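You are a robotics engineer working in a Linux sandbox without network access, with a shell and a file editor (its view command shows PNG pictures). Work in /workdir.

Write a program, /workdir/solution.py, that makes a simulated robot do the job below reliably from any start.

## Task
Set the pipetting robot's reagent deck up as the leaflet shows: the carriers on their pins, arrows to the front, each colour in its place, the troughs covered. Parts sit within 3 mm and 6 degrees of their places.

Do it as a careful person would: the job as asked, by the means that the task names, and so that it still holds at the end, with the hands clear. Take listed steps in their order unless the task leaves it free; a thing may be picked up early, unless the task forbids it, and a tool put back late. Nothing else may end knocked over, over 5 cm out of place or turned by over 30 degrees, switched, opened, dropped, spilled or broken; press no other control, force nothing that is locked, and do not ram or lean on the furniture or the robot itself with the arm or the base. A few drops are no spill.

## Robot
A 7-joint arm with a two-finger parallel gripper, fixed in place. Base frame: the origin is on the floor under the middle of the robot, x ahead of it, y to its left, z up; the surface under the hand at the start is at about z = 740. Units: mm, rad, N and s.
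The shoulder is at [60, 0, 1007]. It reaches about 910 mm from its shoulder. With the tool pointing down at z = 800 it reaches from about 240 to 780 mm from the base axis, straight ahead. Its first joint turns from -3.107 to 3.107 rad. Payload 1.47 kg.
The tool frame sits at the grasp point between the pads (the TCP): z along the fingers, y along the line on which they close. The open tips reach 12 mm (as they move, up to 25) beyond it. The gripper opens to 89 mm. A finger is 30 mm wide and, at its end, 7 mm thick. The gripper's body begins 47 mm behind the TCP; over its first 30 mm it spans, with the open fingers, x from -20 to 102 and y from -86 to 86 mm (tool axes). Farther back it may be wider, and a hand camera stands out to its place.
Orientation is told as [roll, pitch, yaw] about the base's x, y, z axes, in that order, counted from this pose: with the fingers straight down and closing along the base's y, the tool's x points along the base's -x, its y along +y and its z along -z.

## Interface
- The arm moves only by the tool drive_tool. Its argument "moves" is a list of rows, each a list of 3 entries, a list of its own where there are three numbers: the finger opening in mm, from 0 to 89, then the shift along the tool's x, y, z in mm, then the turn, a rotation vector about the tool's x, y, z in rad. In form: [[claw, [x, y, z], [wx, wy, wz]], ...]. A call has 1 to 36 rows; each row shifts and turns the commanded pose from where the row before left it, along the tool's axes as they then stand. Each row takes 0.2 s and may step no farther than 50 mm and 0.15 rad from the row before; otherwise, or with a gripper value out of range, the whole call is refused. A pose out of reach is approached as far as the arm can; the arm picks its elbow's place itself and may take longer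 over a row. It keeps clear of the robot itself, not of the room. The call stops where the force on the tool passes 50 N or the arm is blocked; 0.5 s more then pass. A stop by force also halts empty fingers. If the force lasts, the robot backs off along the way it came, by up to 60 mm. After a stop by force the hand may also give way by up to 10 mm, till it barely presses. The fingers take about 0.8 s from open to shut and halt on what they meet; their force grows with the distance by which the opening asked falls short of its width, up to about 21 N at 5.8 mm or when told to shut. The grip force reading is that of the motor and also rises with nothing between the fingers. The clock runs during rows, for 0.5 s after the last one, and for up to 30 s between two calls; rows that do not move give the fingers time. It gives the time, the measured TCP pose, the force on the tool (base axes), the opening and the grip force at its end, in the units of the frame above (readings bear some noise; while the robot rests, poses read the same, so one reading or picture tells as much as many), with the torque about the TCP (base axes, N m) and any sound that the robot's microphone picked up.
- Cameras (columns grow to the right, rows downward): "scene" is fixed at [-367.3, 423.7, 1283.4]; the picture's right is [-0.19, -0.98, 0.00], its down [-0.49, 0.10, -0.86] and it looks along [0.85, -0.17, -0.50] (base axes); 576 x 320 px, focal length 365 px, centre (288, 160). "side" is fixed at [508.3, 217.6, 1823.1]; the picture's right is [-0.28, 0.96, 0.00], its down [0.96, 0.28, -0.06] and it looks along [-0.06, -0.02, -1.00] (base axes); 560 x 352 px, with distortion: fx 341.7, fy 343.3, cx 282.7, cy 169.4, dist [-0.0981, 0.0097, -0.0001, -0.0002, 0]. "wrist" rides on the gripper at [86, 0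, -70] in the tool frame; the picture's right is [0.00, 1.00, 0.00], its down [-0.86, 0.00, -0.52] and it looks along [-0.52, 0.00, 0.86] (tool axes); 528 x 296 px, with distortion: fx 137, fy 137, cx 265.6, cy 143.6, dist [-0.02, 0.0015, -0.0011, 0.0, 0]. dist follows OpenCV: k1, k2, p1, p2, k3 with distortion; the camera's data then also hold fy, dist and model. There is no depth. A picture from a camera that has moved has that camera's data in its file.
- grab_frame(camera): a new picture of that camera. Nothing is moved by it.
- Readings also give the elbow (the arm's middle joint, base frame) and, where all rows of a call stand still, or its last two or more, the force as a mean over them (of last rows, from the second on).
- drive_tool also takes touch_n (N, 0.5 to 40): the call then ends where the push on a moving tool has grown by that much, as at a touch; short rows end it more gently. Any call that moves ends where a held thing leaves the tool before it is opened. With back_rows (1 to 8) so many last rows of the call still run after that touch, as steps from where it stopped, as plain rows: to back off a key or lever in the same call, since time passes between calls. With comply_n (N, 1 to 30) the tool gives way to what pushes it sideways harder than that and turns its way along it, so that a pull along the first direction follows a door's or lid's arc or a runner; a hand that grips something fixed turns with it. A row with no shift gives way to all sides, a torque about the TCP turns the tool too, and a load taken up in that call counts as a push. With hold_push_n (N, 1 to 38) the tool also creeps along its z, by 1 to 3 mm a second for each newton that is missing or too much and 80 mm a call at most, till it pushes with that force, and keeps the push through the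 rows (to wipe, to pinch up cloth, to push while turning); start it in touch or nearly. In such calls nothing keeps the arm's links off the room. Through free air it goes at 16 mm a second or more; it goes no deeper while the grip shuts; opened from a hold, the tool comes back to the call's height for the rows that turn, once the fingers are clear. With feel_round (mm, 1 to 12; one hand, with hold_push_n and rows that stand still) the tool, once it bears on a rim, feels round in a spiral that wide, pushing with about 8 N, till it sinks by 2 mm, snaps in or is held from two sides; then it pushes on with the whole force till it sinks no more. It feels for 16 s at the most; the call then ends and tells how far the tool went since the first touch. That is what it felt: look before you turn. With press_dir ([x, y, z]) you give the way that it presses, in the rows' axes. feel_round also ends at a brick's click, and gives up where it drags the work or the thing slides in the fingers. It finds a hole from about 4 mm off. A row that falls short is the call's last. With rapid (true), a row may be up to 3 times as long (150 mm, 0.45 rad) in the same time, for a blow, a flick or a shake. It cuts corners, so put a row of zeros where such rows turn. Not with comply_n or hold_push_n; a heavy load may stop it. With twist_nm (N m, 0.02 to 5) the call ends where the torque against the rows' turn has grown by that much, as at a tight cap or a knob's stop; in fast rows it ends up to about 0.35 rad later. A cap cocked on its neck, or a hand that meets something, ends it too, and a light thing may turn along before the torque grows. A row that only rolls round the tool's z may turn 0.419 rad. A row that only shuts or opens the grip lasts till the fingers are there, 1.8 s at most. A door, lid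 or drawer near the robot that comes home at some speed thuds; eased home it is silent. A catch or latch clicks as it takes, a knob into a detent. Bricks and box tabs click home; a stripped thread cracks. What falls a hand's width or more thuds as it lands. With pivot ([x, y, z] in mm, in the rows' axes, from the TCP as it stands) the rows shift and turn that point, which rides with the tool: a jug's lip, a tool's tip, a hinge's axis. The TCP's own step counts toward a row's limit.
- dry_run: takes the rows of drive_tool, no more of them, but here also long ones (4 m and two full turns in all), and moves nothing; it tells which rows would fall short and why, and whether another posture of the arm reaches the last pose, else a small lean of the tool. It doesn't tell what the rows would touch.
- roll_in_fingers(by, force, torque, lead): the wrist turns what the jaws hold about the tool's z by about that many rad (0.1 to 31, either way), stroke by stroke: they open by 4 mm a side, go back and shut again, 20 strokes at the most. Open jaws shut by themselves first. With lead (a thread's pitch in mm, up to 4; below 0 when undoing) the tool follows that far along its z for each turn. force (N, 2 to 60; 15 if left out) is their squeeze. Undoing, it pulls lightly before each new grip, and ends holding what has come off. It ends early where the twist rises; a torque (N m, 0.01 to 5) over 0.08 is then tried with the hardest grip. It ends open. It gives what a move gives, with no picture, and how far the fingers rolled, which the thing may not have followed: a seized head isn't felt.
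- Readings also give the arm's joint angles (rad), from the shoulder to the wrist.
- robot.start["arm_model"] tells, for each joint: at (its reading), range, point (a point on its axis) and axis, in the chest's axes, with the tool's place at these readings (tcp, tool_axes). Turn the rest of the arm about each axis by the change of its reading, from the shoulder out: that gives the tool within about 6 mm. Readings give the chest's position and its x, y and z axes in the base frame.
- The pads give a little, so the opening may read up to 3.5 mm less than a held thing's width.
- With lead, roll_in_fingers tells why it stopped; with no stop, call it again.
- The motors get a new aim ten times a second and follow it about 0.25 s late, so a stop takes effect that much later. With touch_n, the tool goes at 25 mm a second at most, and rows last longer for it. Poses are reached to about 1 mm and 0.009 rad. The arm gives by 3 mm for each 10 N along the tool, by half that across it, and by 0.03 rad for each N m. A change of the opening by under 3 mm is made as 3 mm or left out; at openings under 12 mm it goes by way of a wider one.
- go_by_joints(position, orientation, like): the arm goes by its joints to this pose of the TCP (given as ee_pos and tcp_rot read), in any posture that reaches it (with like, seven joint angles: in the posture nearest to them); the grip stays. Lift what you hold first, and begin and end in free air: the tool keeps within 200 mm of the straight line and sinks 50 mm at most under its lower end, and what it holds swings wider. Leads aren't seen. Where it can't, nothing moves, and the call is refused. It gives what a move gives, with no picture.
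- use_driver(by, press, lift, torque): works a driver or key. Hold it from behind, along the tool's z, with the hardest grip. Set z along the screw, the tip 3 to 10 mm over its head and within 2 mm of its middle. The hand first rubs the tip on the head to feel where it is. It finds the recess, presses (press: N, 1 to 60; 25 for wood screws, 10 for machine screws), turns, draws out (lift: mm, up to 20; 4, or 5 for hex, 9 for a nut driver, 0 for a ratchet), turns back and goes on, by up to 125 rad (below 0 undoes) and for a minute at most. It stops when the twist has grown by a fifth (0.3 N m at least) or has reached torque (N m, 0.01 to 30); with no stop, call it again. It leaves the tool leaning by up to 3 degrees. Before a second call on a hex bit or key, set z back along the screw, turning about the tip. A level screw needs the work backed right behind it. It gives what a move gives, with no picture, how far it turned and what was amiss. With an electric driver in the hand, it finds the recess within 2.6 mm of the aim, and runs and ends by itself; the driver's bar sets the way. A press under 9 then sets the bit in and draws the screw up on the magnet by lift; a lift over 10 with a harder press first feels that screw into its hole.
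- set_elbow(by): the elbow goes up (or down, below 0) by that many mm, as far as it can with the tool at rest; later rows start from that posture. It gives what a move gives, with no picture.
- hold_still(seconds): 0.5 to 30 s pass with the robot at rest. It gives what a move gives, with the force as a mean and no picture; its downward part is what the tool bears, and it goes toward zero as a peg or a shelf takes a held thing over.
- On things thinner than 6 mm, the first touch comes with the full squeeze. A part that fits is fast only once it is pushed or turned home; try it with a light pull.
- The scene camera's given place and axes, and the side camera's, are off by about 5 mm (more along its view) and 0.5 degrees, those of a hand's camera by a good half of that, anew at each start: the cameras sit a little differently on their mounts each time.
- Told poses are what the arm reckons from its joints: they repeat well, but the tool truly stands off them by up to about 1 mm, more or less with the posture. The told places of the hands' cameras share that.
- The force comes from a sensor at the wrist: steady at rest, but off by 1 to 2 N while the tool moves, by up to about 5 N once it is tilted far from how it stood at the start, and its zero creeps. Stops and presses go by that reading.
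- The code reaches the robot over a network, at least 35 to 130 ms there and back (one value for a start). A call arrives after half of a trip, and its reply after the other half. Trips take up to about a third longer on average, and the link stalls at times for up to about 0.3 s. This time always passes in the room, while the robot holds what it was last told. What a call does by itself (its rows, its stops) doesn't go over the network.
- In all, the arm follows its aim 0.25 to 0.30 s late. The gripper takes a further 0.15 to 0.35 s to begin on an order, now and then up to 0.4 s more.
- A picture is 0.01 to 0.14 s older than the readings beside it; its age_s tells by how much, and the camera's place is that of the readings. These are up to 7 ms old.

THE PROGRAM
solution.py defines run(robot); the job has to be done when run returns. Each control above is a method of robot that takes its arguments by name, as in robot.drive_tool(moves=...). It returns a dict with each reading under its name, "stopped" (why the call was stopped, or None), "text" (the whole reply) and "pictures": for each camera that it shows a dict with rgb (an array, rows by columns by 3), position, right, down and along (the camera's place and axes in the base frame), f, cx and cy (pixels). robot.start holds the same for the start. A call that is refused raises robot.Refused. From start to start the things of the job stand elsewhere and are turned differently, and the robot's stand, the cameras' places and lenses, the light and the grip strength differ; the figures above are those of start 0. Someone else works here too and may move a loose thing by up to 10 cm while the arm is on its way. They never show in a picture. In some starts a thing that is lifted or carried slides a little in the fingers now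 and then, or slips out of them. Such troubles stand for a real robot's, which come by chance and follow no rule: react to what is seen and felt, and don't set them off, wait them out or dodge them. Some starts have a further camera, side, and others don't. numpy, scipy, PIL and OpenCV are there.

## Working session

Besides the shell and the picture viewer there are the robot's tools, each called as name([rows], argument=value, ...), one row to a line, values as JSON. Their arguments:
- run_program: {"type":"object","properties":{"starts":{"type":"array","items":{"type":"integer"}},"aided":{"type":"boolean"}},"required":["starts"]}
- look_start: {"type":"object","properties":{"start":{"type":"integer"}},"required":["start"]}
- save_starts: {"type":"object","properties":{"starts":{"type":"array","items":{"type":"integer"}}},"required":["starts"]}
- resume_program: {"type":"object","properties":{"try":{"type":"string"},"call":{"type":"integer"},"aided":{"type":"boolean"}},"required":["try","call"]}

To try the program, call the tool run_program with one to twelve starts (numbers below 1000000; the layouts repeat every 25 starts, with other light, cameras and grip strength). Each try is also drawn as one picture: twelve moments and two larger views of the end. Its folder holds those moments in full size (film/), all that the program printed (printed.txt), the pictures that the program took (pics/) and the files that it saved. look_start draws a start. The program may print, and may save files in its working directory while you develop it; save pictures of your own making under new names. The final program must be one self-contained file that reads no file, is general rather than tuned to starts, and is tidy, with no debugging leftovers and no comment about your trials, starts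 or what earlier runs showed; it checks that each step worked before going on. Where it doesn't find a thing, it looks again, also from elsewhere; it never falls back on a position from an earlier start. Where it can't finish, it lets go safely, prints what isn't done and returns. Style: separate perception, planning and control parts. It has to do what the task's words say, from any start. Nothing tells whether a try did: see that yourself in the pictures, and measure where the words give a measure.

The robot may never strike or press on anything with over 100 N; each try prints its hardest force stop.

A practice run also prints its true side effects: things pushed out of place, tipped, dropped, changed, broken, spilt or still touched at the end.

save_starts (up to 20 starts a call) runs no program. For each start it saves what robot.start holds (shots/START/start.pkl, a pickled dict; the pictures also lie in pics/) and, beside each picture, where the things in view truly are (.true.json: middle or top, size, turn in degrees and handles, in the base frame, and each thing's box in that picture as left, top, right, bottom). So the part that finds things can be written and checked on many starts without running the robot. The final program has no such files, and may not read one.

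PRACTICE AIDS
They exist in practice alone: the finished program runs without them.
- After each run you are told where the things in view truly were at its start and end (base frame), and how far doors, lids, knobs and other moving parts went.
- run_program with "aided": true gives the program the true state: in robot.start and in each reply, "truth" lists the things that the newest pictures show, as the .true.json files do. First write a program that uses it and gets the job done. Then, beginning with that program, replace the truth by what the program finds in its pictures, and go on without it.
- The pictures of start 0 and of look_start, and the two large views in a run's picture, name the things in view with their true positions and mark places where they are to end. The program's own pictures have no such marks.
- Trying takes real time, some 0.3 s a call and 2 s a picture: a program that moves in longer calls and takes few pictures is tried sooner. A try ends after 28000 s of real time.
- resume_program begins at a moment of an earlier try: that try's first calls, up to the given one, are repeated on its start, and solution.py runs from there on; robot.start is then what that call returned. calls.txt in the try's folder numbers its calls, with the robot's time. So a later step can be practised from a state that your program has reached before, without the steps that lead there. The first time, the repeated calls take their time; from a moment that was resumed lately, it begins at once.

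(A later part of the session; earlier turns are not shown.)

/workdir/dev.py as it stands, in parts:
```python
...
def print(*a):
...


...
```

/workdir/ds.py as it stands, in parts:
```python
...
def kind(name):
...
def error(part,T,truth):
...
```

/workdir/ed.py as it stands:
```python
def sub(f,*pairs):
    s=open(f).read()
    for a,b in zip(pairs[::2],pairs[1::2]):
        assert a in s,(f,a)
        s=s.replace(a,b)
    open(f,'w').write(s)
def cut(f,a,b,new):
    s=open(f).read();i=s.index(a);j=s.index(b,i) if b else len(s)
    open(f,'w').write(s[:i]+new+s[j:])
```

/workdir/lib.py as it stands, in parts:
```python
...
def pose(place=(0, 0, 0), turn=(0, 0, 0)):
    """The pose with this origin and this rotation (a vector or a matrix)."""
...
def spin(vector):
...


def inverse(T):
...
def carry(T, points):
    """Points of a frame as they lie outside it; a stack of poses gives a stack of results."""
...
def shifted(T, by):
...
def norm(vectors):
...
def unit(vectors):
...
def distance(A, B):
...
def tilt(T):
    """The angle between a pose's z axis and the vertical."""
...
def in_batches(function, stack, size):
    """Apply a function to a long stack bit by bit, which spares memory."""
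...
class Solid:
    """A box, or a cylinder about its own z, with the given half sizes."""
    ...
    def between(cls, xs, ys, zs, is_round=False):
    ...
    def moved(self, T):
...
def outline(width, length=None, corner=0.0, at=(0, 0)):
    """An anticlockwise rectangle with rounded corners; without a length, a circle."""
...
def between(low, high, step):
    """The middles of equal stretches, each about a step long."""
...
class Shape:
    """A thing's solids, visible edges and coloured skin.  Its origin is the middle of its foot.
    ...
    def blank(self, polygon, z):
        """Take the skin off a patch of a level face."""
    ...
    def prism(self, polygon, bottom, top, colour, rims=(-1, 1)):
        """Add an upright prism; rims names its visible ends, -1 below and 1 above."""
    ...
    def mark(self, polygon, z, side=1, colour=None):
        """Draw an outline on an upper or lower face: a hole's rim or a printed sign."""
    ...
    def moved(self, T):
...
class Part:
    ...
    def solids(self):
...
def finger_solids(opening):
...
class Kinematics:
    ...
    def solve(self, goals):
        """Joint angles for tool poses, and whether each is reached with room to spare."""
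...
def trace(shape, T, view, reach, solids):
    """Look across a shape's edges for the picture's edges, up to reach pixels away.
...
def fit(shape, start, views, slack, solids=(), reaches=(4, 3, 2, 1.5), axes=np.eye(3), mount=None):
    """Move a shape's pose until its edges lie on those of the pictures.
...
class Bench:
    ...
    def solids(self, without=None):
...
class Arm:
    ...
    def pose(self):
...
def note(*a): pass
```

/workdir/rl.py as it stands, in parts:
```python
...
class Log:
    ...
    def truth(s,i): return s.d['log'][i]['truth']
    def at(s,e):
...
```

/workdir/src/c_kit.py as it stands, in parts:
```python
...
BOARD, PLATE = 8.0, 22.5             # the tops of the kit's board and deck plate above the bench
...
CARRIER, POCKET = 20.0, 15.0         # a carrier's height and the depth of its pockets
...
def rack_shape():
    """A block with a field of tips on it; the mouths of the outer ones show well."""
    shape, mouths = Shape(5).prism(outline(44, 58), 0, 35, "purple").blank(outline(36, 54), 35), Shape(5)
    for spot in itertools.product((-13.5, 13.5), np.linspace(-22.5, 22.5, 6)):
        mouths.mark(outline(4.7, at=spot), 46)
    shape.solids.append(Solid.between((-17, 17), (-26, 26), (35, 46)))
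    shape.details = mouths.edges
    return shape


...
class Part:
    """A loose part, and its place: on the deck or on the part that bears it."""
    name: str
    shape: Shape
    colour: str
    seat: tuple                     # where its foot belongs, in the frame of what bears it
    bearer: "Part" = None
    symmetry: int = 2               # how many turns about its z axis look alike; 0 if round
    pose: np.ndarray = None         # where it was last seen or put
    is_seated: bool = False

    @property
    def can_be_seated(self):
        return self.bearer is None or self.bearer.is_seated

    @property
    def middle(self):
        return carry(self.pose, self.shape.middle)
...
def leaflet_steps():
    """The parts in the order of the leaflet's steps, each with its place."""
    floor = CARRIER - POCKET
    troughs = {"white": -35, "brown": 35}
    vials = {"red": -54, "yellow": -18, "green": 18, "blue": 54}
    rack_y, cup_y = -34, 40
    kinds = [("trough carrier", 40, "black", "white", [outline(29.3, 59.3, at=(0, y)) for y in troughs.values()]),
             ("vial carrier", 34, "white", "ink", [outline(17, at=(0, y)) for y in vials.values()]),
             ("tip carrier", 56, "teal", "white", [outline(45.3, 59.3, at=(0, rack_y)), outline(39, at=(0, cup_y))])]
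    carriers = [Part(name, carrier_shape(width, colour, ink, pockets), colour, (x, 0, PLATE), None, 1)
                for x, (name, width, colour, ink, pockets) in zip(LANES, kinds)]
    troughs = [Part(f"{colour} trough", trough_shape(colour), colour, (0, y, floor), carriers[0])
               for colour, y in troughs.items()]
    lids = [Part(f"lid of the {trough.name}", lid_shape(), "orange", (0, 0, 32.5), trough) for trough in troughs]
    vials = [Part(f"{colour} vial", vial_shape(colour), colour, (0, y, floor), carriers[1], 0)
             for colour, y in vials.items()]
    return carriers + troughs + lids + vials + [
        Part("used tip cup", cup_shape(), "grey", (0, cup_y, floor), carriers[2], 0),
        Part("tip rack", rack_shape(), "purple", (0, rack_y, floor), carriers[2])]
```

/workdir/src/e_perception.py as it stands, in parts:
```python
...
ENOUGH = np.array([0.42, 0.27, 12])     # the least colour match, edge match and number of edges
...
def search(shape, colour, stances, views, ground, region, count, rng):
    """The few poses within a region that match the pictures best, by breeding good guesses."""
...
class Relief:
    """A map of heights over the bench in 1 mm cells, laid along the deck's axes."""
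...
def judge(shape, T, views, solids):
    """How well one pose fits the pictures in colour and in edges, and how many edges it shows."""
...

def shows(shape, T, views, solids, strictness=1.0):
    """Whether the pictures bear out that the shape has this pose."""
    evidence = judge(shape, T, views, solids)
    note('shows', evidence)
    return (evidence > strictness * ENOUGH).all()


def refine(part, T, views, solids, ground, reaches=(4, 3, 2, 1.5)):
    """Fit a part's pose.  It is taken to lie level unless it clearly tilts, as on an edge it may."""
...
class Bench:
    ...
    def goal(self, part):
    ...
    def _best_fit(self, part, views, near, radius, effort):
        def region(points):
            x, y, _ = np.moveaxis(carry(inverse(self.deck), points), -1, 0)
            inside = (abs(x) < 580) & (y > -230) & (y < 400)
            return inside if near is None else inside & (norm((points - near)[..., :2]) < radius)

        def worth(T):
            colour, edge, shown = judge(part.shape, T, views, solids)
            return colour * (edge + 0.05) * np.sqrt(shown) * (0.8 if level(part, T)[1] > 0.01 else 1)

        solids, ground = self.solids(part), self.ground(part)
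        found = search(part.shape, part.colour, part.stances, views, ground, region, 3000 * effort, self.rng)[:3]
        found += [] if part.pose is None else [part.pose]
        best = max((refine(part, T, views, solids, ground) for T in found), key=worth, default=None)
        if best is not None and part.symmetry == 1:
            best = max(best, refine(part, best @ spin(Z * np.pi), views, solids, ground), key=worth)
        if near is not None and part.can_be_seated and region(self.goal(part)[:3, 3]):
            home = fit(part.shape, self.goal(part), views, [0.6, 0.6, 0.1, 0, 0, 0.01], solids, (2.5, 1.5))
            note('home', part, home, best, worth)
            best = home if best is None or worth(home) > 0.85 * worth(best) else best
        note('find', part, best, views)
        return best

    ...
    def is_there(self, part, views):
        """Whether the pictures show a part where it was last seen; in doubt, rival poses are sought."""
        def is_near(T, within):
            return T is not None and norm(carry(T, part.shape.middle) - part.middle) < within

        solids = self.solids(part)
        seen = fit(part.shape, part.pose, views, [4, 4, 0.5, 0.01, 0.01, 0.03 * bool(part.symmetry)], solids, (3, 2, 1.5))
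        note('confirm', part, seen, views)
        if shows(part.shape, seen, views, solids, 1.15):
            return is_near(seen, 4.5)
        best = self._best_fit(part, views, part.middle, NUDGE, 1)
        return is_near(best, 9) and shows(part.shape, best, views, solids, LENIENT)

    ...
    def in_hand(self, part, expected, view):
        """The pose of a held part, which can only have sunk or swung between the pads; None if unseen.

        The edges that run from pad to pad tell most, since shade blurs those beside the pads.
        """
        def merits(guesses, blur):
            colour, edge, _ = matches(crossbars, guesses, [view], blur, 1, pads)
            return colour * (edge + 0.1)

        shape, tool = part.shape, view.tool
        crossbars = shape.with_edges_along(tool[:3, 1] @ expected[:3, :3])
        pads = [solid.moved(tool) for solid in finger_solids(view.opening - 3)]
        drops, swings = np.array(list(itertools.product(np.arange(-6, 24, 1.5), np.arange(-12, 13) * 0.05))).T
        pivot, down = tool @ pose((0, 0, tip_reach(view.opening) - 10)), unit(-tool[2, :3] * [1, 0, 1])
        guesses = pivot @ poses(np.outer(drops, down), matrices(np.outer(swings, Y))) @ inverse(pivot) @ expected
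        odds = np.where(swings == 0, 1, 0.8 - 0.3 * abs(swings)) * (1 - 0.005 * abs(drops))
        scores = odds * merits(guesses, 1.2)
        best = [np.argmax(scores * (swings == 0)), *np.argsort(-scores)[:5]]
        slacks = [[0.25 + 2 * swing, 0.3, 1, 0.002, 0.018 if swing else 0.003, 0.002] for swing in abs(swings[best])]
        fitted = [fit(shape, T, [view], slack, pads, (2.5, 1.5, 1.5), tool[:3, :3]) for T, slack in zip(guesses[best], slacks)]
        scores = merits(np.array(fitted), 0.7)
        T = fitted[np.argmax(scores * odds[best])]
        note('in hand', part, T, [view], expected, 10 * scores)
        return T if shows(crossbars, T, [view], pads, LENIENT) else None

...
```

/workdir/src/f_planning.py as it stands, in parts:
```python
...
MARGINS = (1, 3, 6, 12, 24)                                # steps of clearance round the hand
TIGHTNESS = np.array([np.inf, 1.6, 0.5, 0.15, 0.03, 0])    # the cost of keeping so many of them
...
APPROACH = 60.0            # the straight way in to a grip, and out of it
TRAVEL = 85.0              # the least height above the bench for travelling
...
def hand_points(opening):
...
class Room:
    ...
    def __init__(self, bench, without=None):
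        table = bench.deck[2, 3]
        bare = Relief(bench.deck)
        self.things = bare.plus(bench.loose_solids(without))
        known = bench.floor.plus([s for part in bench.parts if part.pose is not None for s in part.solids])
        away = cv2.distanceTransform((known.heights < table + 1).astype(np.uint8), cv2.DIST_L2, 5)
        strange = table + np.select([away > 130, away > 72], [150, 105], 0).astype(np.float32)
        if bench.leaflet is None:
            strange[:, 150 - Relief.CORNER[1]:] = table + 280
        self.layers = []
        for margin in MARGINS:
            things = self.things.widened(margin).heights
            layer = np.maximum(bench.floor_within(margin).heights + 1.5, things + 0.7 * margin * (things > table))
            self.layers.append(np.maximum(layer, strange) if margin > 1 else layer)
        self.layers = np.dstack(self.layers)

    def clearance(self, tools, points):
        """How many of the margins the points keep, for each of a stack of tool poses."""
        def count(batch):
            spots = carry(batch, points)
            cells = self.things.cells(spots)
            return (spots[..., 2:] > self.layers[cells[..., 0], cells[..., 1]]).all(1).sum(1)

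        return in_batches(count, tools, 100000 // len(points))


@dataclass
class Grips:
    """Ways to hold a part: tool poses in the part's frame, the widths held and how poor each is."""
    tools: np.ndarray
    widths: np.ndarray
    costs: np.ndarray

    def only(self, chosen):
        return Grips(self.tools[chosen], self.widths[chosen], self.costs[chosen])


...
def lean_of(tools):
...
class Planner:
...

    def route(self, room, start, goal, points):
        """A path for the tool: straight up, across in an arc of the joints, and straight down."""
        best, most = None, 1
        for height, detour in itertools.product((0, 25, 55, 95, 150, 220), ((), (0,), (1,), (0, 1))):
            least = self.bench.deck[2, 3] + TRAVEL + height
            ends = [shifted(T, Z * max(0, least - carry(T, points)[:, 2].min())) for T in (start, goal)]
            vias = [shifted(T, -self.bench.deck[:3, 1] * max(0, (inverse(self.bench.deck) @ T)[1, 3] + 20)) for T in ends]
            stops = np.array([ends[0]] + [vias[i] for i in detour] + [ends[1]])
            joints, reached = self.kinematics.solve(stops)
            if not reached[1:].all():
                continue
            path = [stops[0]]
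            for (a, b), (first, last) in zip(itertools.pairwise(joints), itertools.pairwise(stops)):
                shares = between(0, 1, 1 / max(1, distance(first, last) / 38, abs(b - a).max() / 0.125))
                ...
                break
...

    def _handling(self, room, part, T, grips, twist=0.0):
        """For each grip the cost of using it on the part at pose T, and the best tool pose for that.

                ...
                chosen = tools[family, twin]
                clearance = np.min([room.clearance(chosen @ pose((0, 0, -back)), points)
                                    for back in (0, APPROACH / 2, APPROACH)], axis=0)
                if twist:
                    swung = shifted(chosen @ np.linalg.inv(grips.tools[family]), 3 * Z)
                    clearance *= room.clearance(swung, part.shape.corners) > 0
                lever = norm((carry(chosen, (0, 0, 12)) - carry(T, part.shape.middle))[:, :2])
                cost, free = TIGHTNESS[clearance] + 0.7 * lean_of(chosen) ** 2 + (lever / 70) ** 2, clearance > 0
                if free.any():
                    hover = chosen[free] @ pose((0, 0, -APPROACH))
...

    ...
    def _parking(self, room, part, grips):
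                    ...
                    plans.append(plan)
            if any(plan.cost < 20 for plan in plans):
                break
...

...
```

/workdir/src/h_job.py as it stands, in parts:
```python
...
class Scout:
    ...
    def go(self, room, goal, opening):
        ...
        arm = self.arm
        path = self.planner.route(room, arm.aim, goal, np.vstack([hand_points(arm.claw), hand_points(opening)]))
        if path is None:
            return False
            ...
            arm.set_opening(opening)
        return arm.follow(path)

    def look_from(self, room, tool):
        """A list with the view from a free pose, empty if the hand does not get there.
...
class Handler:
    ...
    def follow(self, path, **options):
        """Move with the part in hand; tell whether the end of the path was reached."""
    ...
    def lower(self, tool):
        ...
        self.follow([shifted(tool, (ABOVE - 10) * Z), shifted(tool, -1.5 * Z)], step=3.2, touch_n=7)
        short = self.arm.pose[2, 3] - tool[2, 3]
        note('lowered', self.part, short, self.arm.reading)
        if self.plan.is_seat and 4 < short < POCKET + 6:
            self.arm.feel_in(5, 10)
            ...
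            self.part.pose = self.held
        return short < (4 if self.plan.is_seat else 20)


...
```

View /workdir/v/a.png

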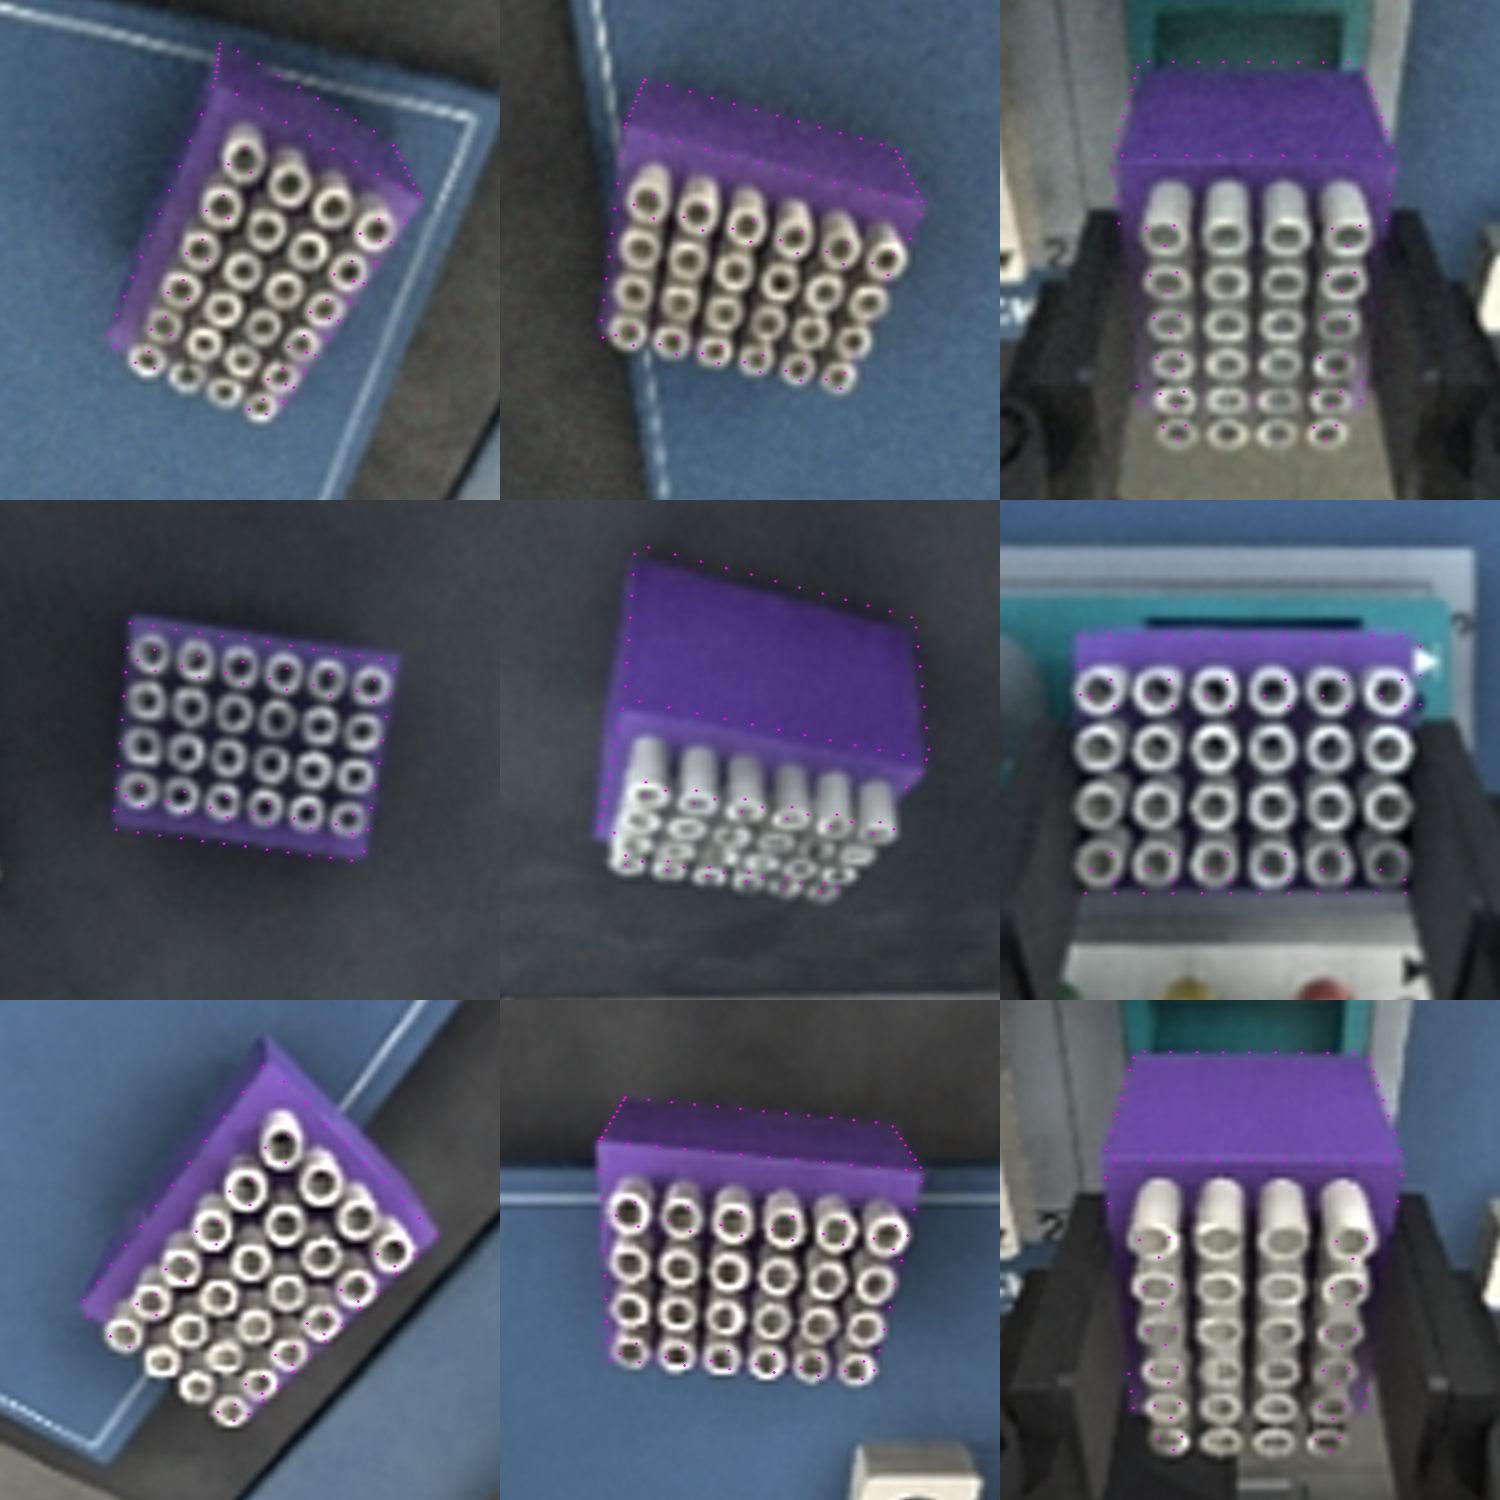

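```bash
cd /workdir; export OMP_NUM_THREADS=1 OPENBLAS_NUM_THREADS=1; cat > q15.py <<'E'
from rl import *
def closeness(shape,T,V,so):
    o,w=np.hstack([trace(shape,T,v,1.5,so)[2:] for v in V])
    return (w/(1+(o/0.4)**2)).mean()
def lifted(shape,h):
    s=copy.copy(shape);e=s.edges.copy();m=(e[:,0,2]==0)&(abs(e[:,1,2])<.1)&(abs(e[:,3,2])<.1);e[m,0,2]=h;s.edges=e;return s
res={}
for name in ['012_start201','012_start200','012_start206','012_start217','011_start221','011_start205','011_start203']:
    L=Log(name)
    for e in L.ev:
        p=L.b.parts[e['part']]
        if e['kind']=='find' and len(e['views'])==2 and e['T'] is not None and tilt(e['T'])<.01 and not p.name.endswith('vial'):
            if norm(carry(inverse(L.b.deck),e['T'][:3,3])[:2])<125: continue
            p,V=L.at(e); so=L.b.solids(p);row=[]
            for h in (0,1,2,3):
                s=lifted(p.shape,h);T=fit(s,e['T'],V,[5,5,5,0,0,.1],so,(2,1.5,1.5))
                row.append((closeness(s,T,V,so),error(p,T,L.truth(e['views'][0]))[0][2]))
            res.setdefault(kind(p.name),[]).append(row)
for k,r in res.items():
    r=np.array(r);print(k,len(r),'close',r[...,0].mean(0).round(3),'dz',r[...,1].mean(0),'sd',r[...,1].std(0))
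E
python3 q15.py
```

```text
trough carrier 11 close [0.72 0.72 0.69 0.68] dz [-0.83 -0.84 -0.87 -0.86] sd [0.28 0.28 0.31 0.3 ]
vial carrier 8 close [0.76 0.73 0.71 0.7 ] dz [-0.52 -0.56 -0.55 -0.54] sd [0.52 0.55 0.55 0.53]
tip carrier 9 close [0.8  0.78 0.77 0.76] dz [-0.66 -0.69 -0.7  -0.7 ] sd [0.5  0.49 0.49 0.49]
reagent trough 14 close [0.81 0.81 0.81 0.79] dz [-0.61 -0.6  -0.63 -0.64] sd [0.29 0.28 0.27 0.27]
trough lid 15 close [0.63 0.62 0.63 0.63] dz [-0.45 -0.44 -0.45 -0.46] sd [0.46 0.47 0.49 0.48]
used tip cup 6 close [0.69 0.69 0.69 0.69] dz [-0.37 -0.37 -0.42 -0.24] sd [0.23 0.24 0.21 0.54]
pipette tip rack 7 close [0.49 0.5  0.48 0.48] dz [0.63 0.67 0.57 0.33] sd [1.16 1.15 1.15 1.34]
```

```bash
cd /workdir; export OMP_NUM_THREADS=1 OPENBLAS_NUM_THREADS=1; cat > q15.py <<'E'
from rl import *
def closeness(shape,T,V,so):
    o,w=np.hstack([trace(shape,T,v,1.5,so)[2:] for v in V])
    return (w/(1+(o/0.4)**2)).mean()
def rack(top,mz,d,foot=0):
    shape, mouths = Shape(5).prism(outline(44, 58), foot, top, "purple").blank(outline(36, 54), top), Shape(5)
    for spot in itertools.product((-13.5, 13.5), np.linspace(-22.5, 22.5, 6)):
        if d: mouths.mark(outline(d, at=spot), mz)
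    shape.solids.append(Solid.between((-17, 17), (-26, 26), (top, mz)))
    shape.details = mouths.edges; shape.middle=np.array([0,0,23.])
    return shape
cases=[];hands=[]
for name in ['012_start201','012_start200','012_start206','012_start217','011_start221','011_start205','011_start203']:
    L=Log(name)
    for e in L.ev:
        p=L.b.parts[e['part']]
        if e['part']!=12 or e['T'] is None: continue
        if e['kind']=='find' and len(e['views'])==2 and tilt(e['T'])<.01:
            p,V=L.at(e); cases.append((p,e['T'],V,L.b.solids(p),L.truth(e['views'][0])))
        if e['kind']=='in hand':
            p,V=L.at(e); t=error(p,e['T'],L.truth(e['views'][0]))[3]
            if t['tilt']<3:
                T=e['T'].copy();T[:3,3]+=np.array(t['centre'])-carry(T,p.shape.middle)
                hands.append((p,T,V,[s.moved(V[0].tool) for s in finger_solids(V[0].opening-3)],L.truth(e['views'][0])))
print(len(cases),len(hands))
for par in [(35,46,4.7),(35,46,0),(34,46,0),(36,46,0),(37,46,0),(36,46,4.7),(36,47,4.7),(35,46,4),(36,46,4),(36,46,3.3),(36,46,7.4),(36,46,4,1.5),(36,46,0,1.5)]:
    s=rack(*par);out=[]
    for group,slack in ((cases,[5,5,5,0,0,.1]),(hands,[.3,.3,5,0,0,.003])):
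        r=[]
        for p,T,V,so,tr_ in group:
            T=fit(s,T,V,slack,so,(2,1.5,1.5));r.append((closeness(s,T,V,so),*error(p,T,tr_)[0]))
        r=np.array(r);out.append(f"close {r[:,0].mean():.3f} dz {r[:,3].mean():.2f} sd {r[:,1:].std(0)}")
    print(par,*out)
E
python3 q15.py
```

```text
14 8
(35, 46, 4.7) close 0.467 dz -0.14 sd [1.35 0.77 1.3 ] close 0.407 dz 0.58 sd [0.17 0.11 0.49]
(35, 46, 0) close 0.576 dz -0.33 sd [1.11 0.47 0.85] close 0.479 dz 0.49 sd [0.11 0.18 1.71]
(34, 46, 0) close 0.588 dz 0.49 sd [1.09 0.47 0.78] close 0.463 dz 0.45 sd [0.09 0.19 2.26]
(36, 46, 0) close 0.565 dz -0.99 sd [1.11 0.48 0.89] close 0.451 dz 0.30 sd [0.12 0.17 0.68]
(37, 46, 0) close 0.542 dz -1.51 sd [1.1  0.53 1.27] close 0.424 dz -0.48 sd [0.13 0.17 0.69]
(36, 46, 4.7) close 0.466 dz -0.56 sd [1.35 0.74 1.28] close 0.388 dz 0.28 sd [0.17 0.14 0.36]
(36, 47, 4.7) close 0.477 dz -0.33 sd [1.37 0.73 1.07] close 0.428 dz -0.09 sd [0.16 0.15 0.33]
(35, 46, 4) close 0.551 dz -0.40 sd [1.14 0.56 0.9 ] close 0.463 dz 0.26 sd [0.27 0.25 0.67]
(36, 46, 4) close 0.553 dz -0.66 sd [1.09 0.57 0.99] close 0.489 dz 0.03 sd [0.29 0.25 0.54]
(36, 46, 3.3) close 0.662 dz -0.59 sd [1.09 0.6  1.08] close 0.568 dz -0.21 sd [0.35 0.31 0.5 ]
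(36, 46, 7.4) close 0.694 dz -0.54 sd [1.04 0.42 0.45] close 0.589 dz 0.04 sd [0.4  0.33 0.66]
(36, 46, 4, 1.5) close 0.560 dz -0.69 sd [1.08 0.51 0.87] close 0.492 dz 0.04 sd [0.26 0.25 0.53]
(36, 46, 0, 1.5) close 0.585 dz -1.10 sd [1.1  0.45 0.71] close 0.489 dz 0.54 sd [0.12 0.18 1.75]
```

```bash
cd /workdir; export OMP_NUM_THREADS=1 OPENBLAS_NUM_THREADS=1; python3 - <<'E'
from ed import *
sub('q15.py',"if d: mouths.mark(outline(d, at=spot), mz)","for dd in d: mouths.mark(outline(dd, at=spot), mz)")
cut('q15.py',"for par in [",":\n    s=rack","for par in [(36,46,(7.4,)),(35,46,(7.4,)),(36,46,(7.8,)),(36,46,(7,)),(36,46,(7.4,3.3)),(35,46,(7.4,3.3)),(36,46,(7.6,3.0)),(35.5,46,(7.6,2.8)),(36,47,(7.6,3.0))]")
E
python3 q15.py
```

```text
14 8
(36, 46, (7.4,)) close 0.694 dz -0.54 sd [1.04 0.42 0.45] close 0.589 dz 0.04 sd [0.4  0.33 0.66]
(35, 46, (7.4,)) close 0.704 dz -0.43 sd [1.05 0.42 0.49] close 0.571 dz 0.09 sd [0.4  0.32 0.68]
(36, 46, (7.8,)) close 0.630 dz -0.58 sd [1.04 0.43 0.45] close 0.513 dz -0.08 sd [0.35 0.29 0.57]
(36, 46, (7,)) close 0.648 dz -0.52 sd [1.05 0.42 0.51] close 0.572 dz 0.19 sd [0.38 0.32 0.74]
(36, 46, (7.4, 3.3)) close 0.720 dz -0.50 sd [1.02 0.42 0.49] close 0.614 dz -0.03 sd [0.42 0.36 0.52]
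(35, 46, (7.4, 3.3)) close 0.725 dz -0.44 sd [1.03 0.42 0.51] close 0.604 dz 0.04 sd [0.43 0.35 0.57]
(36, 46, (7.6, 3.0)) close 0.694 dz -0.48 sd [1.03 0.42 0.45] close 0.557 dz -0.08 sd [0.4  0.35 0.49]
(35.5, 46, (7.6, 2.8)) close 0.678 dz -0.44 sd [1.03 0.42 0.44] close 0.529 dz -0.05 sd [0.4  0.34 0.48]
(36, 47, (7.6, 3.0)) close 0.696 dz -1.39 sd [1.02 0.42 0.52] close 0.554 dz -0.74 sd [0.44 0.31 0.63]
```

```bash
cd /workdir; export OMP_NUM_THREADS=1 OPENBLAS_NUM_THREADS=1; python3 q3.py 012_start217 012_start206 012_start200 011_start221 011_start203 011_start205 > o3_before.txt; cp -r src src_012; python3 - <<'E'
from ed import *
K='src/c_kit.py';P='src/e_perception.py';F='src/f_planning.py';J='src/h_job.py'
sub(K,'''    shape, mouths = Shape(5).prism(outline(44, 58), 0, 35, "purple").blank(outline(36, 54), 35), Shape(5)
''','''    shape, mouths = Shape(5).prism(outline(44, 58), 0, 35.5, "purple").blank(outline(36, 54), 35.5), Shape(5)
''','mouths.mark(outline(4.7, at=spot), 46)','mouths.mark(outline(7.4, at=spot), 46).mark(outline(3.3, at=spot), 46)','(35, 46)))','(35.5, 46)))',
'''    pose: np.ndarray = None         # where it was last seen or put
''','''    depth: float = POCKET           # how far it sinks into its place
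    pose: np.ndarray = None         # where it was last seen or put
''',
'(x, 0, PLATE), None, 1)','(x, 0, PLATE), None, 1, 11)','(0, 0, 32.5), trough) for','(0, 0, 32.5), trough, 2, 7.5) for')
sub(P,'''def shows(shape''','''def closeness(shape, T, views, solids):
    """How finely a pose's edges lie on those of the pictures, from 0 to 1."""
    offsets, weights = np.hstack([trace(shape, T, view, 1.5, solids)[2:] for view in views])
    return (weights / (1 + (offsets / 0.4) ** 2)).sum() / (len(weights) + 1)


def shows(shape''',
'''        if best is not None and part.symmetry == 1:
            best = max(best, refine(part, best @ spin(Z * np.pi), views, solids, ground), key=worth)
''','''        if best is not None and part.symmetry < 2:
            end_for_end = spin(Z * np.pi) if part.symmetry else pose(2 * part.shape.middle, X * np.pi)
            best = max(best, refine(part, best @ end_for_end, views, solids, ground),
                       key=lambda T: worth(T) * closeness(part.shape, T, views, solids))
''',
'''        """Whether the pictures show a part where it was last seen; in doubt, rival poses are sought."""
''','''        """Whether a part lies where it was last seen, for all that the pictures show of that spot."""
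''',
'''        solids = self.solids(part)
        seen = fit(''','''        solids = self.solids(part)
        if judge(part.shape, part.pose, views, solids)[2] < 1.5 * ENOUGH[2]:
            return True
        seen = fit(''',
'''        scores = merits(np.array(fitted), 0.7)
        T = fitted[np.argmax(scores * odds[best])]
''','''        fitted.append(fit(shape, expected, [view], [0.7, 0.3, 0.7, 0.002, 0.003, 0.002], pads, (5, 3, 1.5), tool[:3, :3]))
        scores = merits(np.array(fitted), 0.7) * [closeness(shape, T, [view], pads) for T in fitted]
        T = fitted[np.argmax(scores * np.append(odds[best], 1))]
''')
sub(F,'''        strange = table + np.select([away > 130, away > 72], [150, 105], 0).astype(np.float32)
''','''        strange = table + np.select([away > 130, away > 72], [150, 105], np.maximum(0, 1.4 * (away - 25)))
''','''        self.layers = []
''','''        self.strange, self.layers = Relief(bench.deck, strange.astype(np.float32)), []
''','np.maximum(layer, strange) if','np.maximum(layer, self.strange.heights) if',
'''        return in_batches(count, tools, 100000 // len(points))
''','''        return in_batches(count, tools, 100000 // len(points))

    def risk(self, tools, points):
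        """The cost of each tool pose for coming close to things or into unknown space; inf where it collides."""
        def intrusion(batch):
            spots = carry(batch, points)
            return (self.strange(spots) - spots[..., 2]).max(1, initial=0)

        clearance = self.clearance(tools, points)
        costs = TIGHTNESS[clearance]
        costs[clearance == 1] += in_batches(intrusion, tools[clearance == 1], 100000 // len(points)) / 6
        return costs
''',
'''                clearance = np.min([room.clearance(chosen @ pose((0, 0, -back)), points)
                                    for back in (0, APPROACH / 2, APPROACH)], axis=0)
''','''                cost = np.max([room.risk(chosen @ pose((0, 0, -back)), points) for back in (0, APPROACH / 2, APPROACH)], 0)
''','''                    clearance *= room.clearance(swung, part.shape.corners) > 0
''','''                    cost[room.clearance(swung, part.shape.corners) == 0] = np.inf
''','''                cost, free = TIGHTNESS[clearance] + 0.7 * lean_of(chosen) ** 2 + (lever / 70) ** 2, clearance > 0
''','''                cost += 0.7 * lean_of(chosen) ** 2 + (lever / 70) ** 2
                free = np.isfinite(cost)
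''','if any(plan.cost < 20 for plan in plans):','if any(plan.cost < grips.costs.min() + 6 for plan in plans):')
cut(F,'    def route(','    def _handling','''    def _ways_up(self, tool, points, height):
        """Lists of stops that take the tool up to a height over the bench: straight up as far as
        the arm reaches, and from there also on toward the bench's front or toward the robot.
        """
        deck = self.bench.deck
        lift = max(0, deck[2, 3] + height - carry(tool, points)[:, 2].min())
        steps = [shifted(tool, Z * lift * share) for share in np.linspace(1, 0, 6)]
        top = steps[self.kinematics.solve(steps)[1].argmax()]
        forward = -deck[:3, 1] * max(0, (inverse(deck) @ tool)[1, 3] + 20)
        inward = 100 * unit((self.kinematics.shoulder - tool[:3, 3]) * [1, 1, 0])
        return [top], [top, shifted(steps[0], forward)], [top, shifted(steps[0], inward)]

    def _arcs(self, stops):
        """A path through the stops along arcs of the joints; None if one is out of reach."""
        joints, reached = self.kinematics.solve(stops)
        path = [stops[0]]
        for (a, b), (first, last) in zip(itertools.pairwise(joints), itertools.pairwise(stops)):
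            shares = between(0, 1, 1 / max(1, distance(first, last) / 38, abs(b - a).max() / 0.125))
            arc = self.kinematics.forward(a + shares[:, None] * (b - a))[0]
            arc[:, 2, 3] = first[2, 3] + shares * (last[2, 3] - first[2, 3])
            path += [*arc, last]
        return path if reached[1:].all() else None

    def route(self, room, start, goal, points):
        """The shortest of the clearest paths for the tool: up, across and straight down; or None."""
        options = []
        for height in TRAVEL + np.array([0, 25, 55, 95, 150, 220]):
            ways = itertools.product(self._ways_up(start, points, height), self._ways_up(goal, points, height))
            options += [(height + 60 * len(up + down), up + down[::-1]) for up, down in ways]
        best, most = None, 1
        for _, stops in sorted(options, key=lambda option: option[0]):
            path = self._arcs(stops)
            clearance = 0 if path is None else room.clearance(np.array(path), points).min()
            if clearance > most:
                best, most = path + [goal], clearance
            if most == len(MARGINS):
                break
        return best

''')
sub(J,'''        path = self.planner.route(room, arm.aim, goal, np.vstack([hand_points(arm.claw), hand_points(opening)]))
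''','''        points = np.vstack([hand_points(arm.claw), hand_points(opening)])
        path = self.planner.route(room, arm.aim, goal, points)
''','''        return arm.follow(path)

    def look_from''','''        if room.clearance(goal[None], points)[0] < 3:
            return arm.follow(path[:-1]) and arm.follow([goal], step=4.5, touch_n=5)
        return arm.follow(path)

    def look_from''',
'if self.plan.is_seat and 4 < short < POCKET + 6:','if self.plan.is_seat and depth / 2 < short < depth + 6:',
'return short < (4 if self.plan.is_seat else 20)','return short < (depth / 2 if self.plan.is_seat else 20)',
'''        short = self.arm.pose[2, 3] - tool[2, 3]
        note('lowered''','''        short, depth = self.arm.pose[2, 3] - tool[2, 3], self.part.depth
        note('lowered''')
E
./build.sh lib; python3 q3.py 012_start217 012_start206 012_start200 011_start221 011_start203 011_start205 > o3_after.txt
python3 - <<'E'
import re,numpy as np
for a,b in zip(open('/workdir/o3_before.txt'),open('/workdir/o3_after.txt')):
    g=lambda s:np.array(re.search(r'err \[(.*?)\]',s).group(1).split(),float)
    if abs(g(a)-g(b)).max()>.5 or abs(g(b)).max()>2.2 or 'NONE' in b: print(a[4:].split('shows')[0][:150]);print('      ->',b.split('|')[1][:140].rstrip())
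E
```

```text
start217 [26] trough carrier           true slide [ 0.  -0.3 -0.1] tilt 1 | err [2.1 0.4 4.8] tilt 0 [3.4 3.4 3.2 2.9 2.6 3.5] 
      ->  err [ 0.7  0.3 -0.1] tilt 0 [0.4 0.4 0.5 0.4 0.3 0.9 1.3] shows [ 0.59  0.32 14.  ]  0.1s
start217 [66] lid of the white trough  true slide [-1.3 -1.1 -0.4] tilt 0 | err [ 1.2  1.  -0. ] tilt 0 [2.5 2.5 2.7 3.1 2.6 3. ] 
      ->  err [-0.3  0.9  0.2] tilt 6 [1.1 1.1 1.1 1.6 1.1 1.4 1.2] shows [ 0.7   0.35 26.  ]  0.1s
start217 [73] lid of the brown trough  true slide [-0.9 -0.6 -0.5] tilt 0 | err [ 1.   0.5 -0.2] tilt 0 [3.5 3.5 3.5 4.1 3.7 3.5] 
      ->  err [0.7 0.5 0.5] tilt 0 [1.4 1.4 1.5 1.8 1.8 1.4 1.6] shows [ 0.72  0.43 26.  ]  0.1s
start217 [115] tip rack                 true slide [-1.3  0.4  0.3] tilt 1 | err [ 3.5 -0.4 -3.2] tilt 0 [1.8 1.8 1.5 1.9 1.8 1.6] 
      ->  err [ 1.  -1.  -0.2] tilt 0 [0.9 0.9 0.8 0.7 1.  0.7 0.8] shows [ 0.57  0.34 23.  ]  0.1s
start217 [116] tip rack                 true slide [-4.4  0.7  3.6] tilt 0 | err [ 3.5 -0.7 -3.1] tilt 0 [1.8 1.8 1.4 1.4 1.9 1.9] 
      ->  err [ 2.7 -0.9 -2.1] tilt 0 [0.5 0.5 0.8 0.5 0.6 0.5 0.9] shows [ 0.56  0.38 23.  ]  0.1s
start206 [37] tip carrier              true slide [ 0.7  0.3 -1.2] tilt 0 | err [-0.5 -0.1  1.2] tilt 0 [3.9 3.9 3.9 4.5 3.7 3.6] 
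      ->  err [ 1.1 -0.2  0.6] tilt 0 [2.1 2.1 2.2 2.2 1.3 0.8 4.2] shows [ 0.8   0.63 55.  ]  0.2s
start206 [51] brown trough             true slide [-0.3 -0.4 -0.9] tilt 0 | err [0.4 0.  1.5] tilt 0 [3.8 3.8 3.8 3.9 3.8 4.1] 
      ->  err [0.5 0.  0.9] tilt 0 [2.2 2.2 2.3 2.3 2.3 2.4 2.2] shows [ 0.71  0.44 26.  ]  0.1s
start206 [58] lid of the white trough  true slide [ 0.5  0.3 -1.8] tilt 1 | err [-0.5 -0.3  2.1] tilt 0 [3.2 3.2 3.1 3.1 3.3 3.4] 
      ->  err [-0.4 -0.3  1.5] tilt 0 [1.7 1.7 1.9 1.6 1.6 2.  1.7] shows [ 0.73  0.36 26.  ]  0.1s
start206 [76] red vial                 true slide [-0.3 -0.3 -2.1] tilt 2 | err [-0.3  0.2  1.9] tilt 0 [4.3 4.3 4.2 4.5 4.2 4.5] 
      ->  err [0.3 0.3 1.5] tilt 0 [2.2 2.2 2.  2.  2.  2.1 2.2] shows [ 0.78  0.55 20.  ]  0.2s
start206 [111] tip rack                 true slide [1.2 0.3 0.6] tilt 2 | err [-1.2 -0.  -1.9] tilt 0 [2.  2.  2.3 1.5 1.8 1.8] 
      ->  err [-0.4  0.5  0.6] tilt 0 [0.5 0.5 0.8 1.3 0.6 0.8 1.3] shows [ 0.88  0.3  24.  ]  0.2s
start200 [47] brown trough             true slide [-0.1 -0.2 -1.1] tilt 0 | err [-0.   0.4 -0.4] tilt 0 [3.8 3.8 3.2 3.1 3.8 3.2] 
      ->  err [-0.7  0.5  0.3] tilt 0 [2.  2.  1.3 1.3 2.1 1.4 2.4] shows [ 0.75  0.44 26.  ]  0.1s
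start200 [54] lid of the white trough  true slide [ 0.8  0.1 -1.3] tilt 1 | err [-0.9 -0.  -0.1] tilt 0 [3.6 3.6 3.6 3.6 3.6 3.1] 
      ->  err [-1.5  0.1 -0.2] tilt 3 [1.6 1.6 1.5 1.8 2.1 1.3 1.6] shows [ 0.74  0.39 26.  ]  0.1s
start200 [68] red vial                 true slide [-1.  -0.3 -0.6] tilt 0 | err [ 0.9  0.4 -1. ] tilt 0 [3.2 3.2 3.2 3.1 2.9 2.4] 
      ->  err [0.1 0.4 0. ] tilt 0 [1.4 1.4 1.7 1.5 1.4 0.7 1.5] shows [ 0.7   0.47 20.  ]  0.2s
start200 [82] green vial               true slide [ 0.2  0.4 -0.7] tilt 1 | err [-0.3 -0.4 -0.3] tilt 0 [2.1 2.1 2.3 2.4 2.1 2.3] 
      ->  err [-0.8 -0.4  0.3] tilt 0 [1.1 1.1 1.1 1.2 1.1 1.2 1.2] shows [ 0.59  0.42 20.  ]  0.2s
start200 [89] blue vial                true slide [ 0.1 -0.2 -1.5] tilt 0 | err [ 0.2  0.  -0.1] tilt 0 [1.6 1.6 1.8 1.6 1.8 1.9] 
      ->  err [ 0.1  0.1 -1.3] tilt 3 [0.5 0.5 0.7 0.7 1.  0.6 0.6] shows [ 0.59  0.25 20.  ]  0.1s
start200 [103] tip rack                 true slide [ 1.1 -0.2  1.4] tilt 0 | err [-1.1  0.3 -1. ] tilt 0 [2.8 2.8 2.7 2.1 2.  2.5] 
      ->  err [-1.6  0.4  0.1] tilt 1 [1.4 1.4 0.9 1.4 1.9 1.9 1.4] shows [ 0.68  0.37 18.  ]  0.2s
start221 [25] trough carrier           true slide [-0.6  0.7 -1. ] tilt 0 | err [ 0.8 -1.1  0.5] tilt 0 [3.9 3.9 3.  3.1 3.1 2.7] 
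      ->  err [ 1.  -1.4 -0.2] tilt 0 [1.7 1.7 1.  0.3 0.4 0.4 2.1] shows [ 0.66  0.48 13.  ]  0.1s
start221 [46] white trough             true slide [-1.2 -0.  -0.8] tilt 0 | err [ 1.  -0.2  0. ] tilt 0 [5.5 5.5 5.4 5.5 5.  5.3] 
      ->  err [ 0.4 -0.1  0.5] tilt 0 [3.4 3.4 3.1 3.4 3.  3.2 3.8] shows [ 0.89  0.53 26.  ]  0.1s
start221 [53] brown trough             true slide [-1.1  0.8 -0.6] tilt 1 | err [ 1.1 -1.2 -0.3] tilt 0 [3.9 3.9 3.8 4.  3.7 3.7] 
      ->  err [ 0.6 -1.2  0.2] tilt 0 [2.2 2.2 2.  2.3 2.1 2.  2.3] shows [ 0.71  0.46 26.  ]  0.1s
start221 [60] lid of the white trough  true slide [ 0.1  0.2 -0.2] tilt 1 | err [-0.8 -0.4 -0.4] tilt 0 [4.7 4.7 4.7 4.7 4.7 5.1] 
      ->  err [-0.2 -0.5 -0.7] tilt 0 [1.8 1.8 1.8 1.7 1.9 2.2 1.8] shows [ 0.8   0.57 55.  ]  0.2s
start221 [100] blue vial                true slide [-0.2 -0.1 -1.9] tilt 1 | err [ 0.3  0.1 -0.2] tilt 0 [2.2 2.2 2.3 1.9 2.  2. ] 
      ->  err [-0.5  0.   1.1] tilt 0 [1.1 1.1 1.  0.7 0.8 0.8 1.1] shows [ 0.59  0.39 20.  ]  0.1s
start221 [114] tip rack                 true slide [ 2.  -0.4  1.1] tilt 11 | err [-3.2  0.3  3.3] tilt 5 [1.6 2.5 2.2 2.6 2.5 2.3] 
      ->  err [-3.2  0.4  3.7] tilt 5 [0.6 0.9 0.9 0.8 0.8 0.9 0.6] shows [ 0.71  0.3  18.  ]  0.1s
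start221 [115] tip rack                 true slide [ 1.8 -1.1  1.3] tilt 11 | err [-3.   1.1  3.1] tilt 5 [1.7 2.5 2.4 2.3 2.1 2.1] 
      ->  err [-1.8  1.2 -0.9] tilt 0 [0.7 0.8 0.8 0.8 0.8 0.8 0.6] shows [ 0.66  0.19 18.  ]  0.1s
start221 [116] tip rack                 true slide [ 1.9 -0.4  1.8] tilt 11 | err [-2.9  0.2  1.6] tilt 5 [1.6 2.5 2.6 2.4 2.5 2.1] 
      ->  err [-3.1  0.5  2.9] tilt 6 [0.7 0.8 0.9 0.9 0.9 0.9 0.7] shows [ 0.71  0.33 18.  ]  0.1s
start221 [117] tip rack                 true slide [ 1.3 -0.4  1.8] tilt 11 | err [-2.5  0.5  1.6] tilt 5 [1.6 2.6 2.3 2.6 2.6 2.4] 
      ->  err [-2.6  0.4  3. ] tilt 5 [0.6 0.9 1.  0.8 0.9 0.8 0.6] shows [ 0.71  0.34 18.  ]  0.2s
start221 [122] tip rack                 true slide [-0.3 -0.1  4.5] tilt 1 | err [ 0.4 -0.2 -3.1] tilt 0 [3.  3.  3.1 2.7 3.4 2.4] 
      ->  err [ 0.1 -0.5 -0.6] tilt 0 [1.  1.  1.6 0.8 1.  1.1 1.1] shows [ 0.71  0.38 18.  ]  0.1s
start203 [47] brown trough             true slide [ 1.2 -0.1 -0.7] tilt 1 | err [-1.2  0.1  1.5] tilt 0 [3.4 3.4 3.1 3.  4.  3.5] 
      ->  err [-1.1  0.2 -0.3] tilt 0 [1.8 1.8 2.  1.7 2.3 1.7 1.9] shows [ 0.64  0.38 26.  ]  0.1s
start203 [54] lid of the white trough  true slide [ 0.1 -0.1 -1.2] tilt 1 | err [-0.1  0.2 -0.7] tilt 0 [3.2 3.2 3.  2.9 2.9 3.1] 
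      ->  err [-0.7  0.3  0.7] tilt 0 [1.3 1.3 1.3 1.3 1.2 1.4 1.3] shows [ 0.79  0.28 26.  ]  0.1s
start203 [79] yellow vial              true slide [-0.1 -0.4 -0.1] tilt 0 | err [0.1 0.3 0.8] tilt 0 [2.4 2.4 2.4 2.4 2.3 2.2] 
      ->  err [-0.3  0.3  1.4] tilt 0 [1.4 1.4 1.3 1.2 1.1 0.9 1.3] shows [ 0.72  0.24 20.  ]  0.2s
start203 [86] green vial               true slide [-0.3 -0.1 -1.3] tilt 0 | err [0.3 0.2 0.3] tilt 0 [2.8 2.8 2.7 2.9 1.9 2.8] 
      ->  err [-0.2  0.2  0.9] tilt 0 [1.7 1.7 1.6 1.7 0.9 1.6 1.7] shows [ 0.69  0.42 20.  ]  0.2s
start203 [93] blue vial                true slide [-0.5  0.2 -0.5] tilt 1 | err [ 0.5 -0.2 -0.3] tilt 0 [2.1 2.1 2.2 2.2 2.3 1.7] 
      ->  err [ 0.2 -0.2  0.3] tilt 0 [1.2 1.2 1.3 1.2 1.2 0.7 1.4] shows [ 0.66  0.37 20.  ]  0.2s
start203 [107] tip rack                 true slide [-1.1  0.4  0. ] tilt 1 | err [ 1.  -0.3 -1.8] tilt 0 [3.4 3.4 3.2 2.6 4.  3. ] 
      ->  err [ 0.4 -0.2 -0.1] tilt 0 [1.3 1.3 1.2 0.8 1.3 1.5 1.9] shows [ 0.71  0.57 18.  ]  0.2s
start205 [45] white trough             true slide [-0.1 -0.2 -1. ] tilt 0 | err [ 0.   0.3 -0.2] tilt 0 [5.7 5.7 5.7 5.7 6.3 6.2] 
      ->  err [-0.6  0.3  0.4] tilt 0 [3.1 3.1 3.1 3.  3.5 3.6 3.3] shows [ 0.89  0.57 55.  ]  0.2s
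start205 [103] green vial               true slide [-0.1 -0.3 -2.4] tilt 1 | err [-0.   0.2  1.3] tilt 0 [2.1 2.1 2.  2.  2.1 1.9] 
      ->  err [0.  0.2 0.7] tilt 0 [1.1 1.1 1.1 1.  0.9 0.9 1.1] shows [ 0.56  0.37 20.  ]  0.2s
start205 [128] tip rack                 true slide [ 1.4  0.4 -0.2] tilt 0 | err [-1.3  0.3  0. ] tilt 0 [2.3 2.3 2.2 2.6 2.2 2.2] 
      ->  err [-0.5  0.5  0.5] tilt 0 [1.8 1.8 1.6 1.1 0.8 0.4 2. ] shows [ 0.68  0.36 18.  ]  0.2s
```

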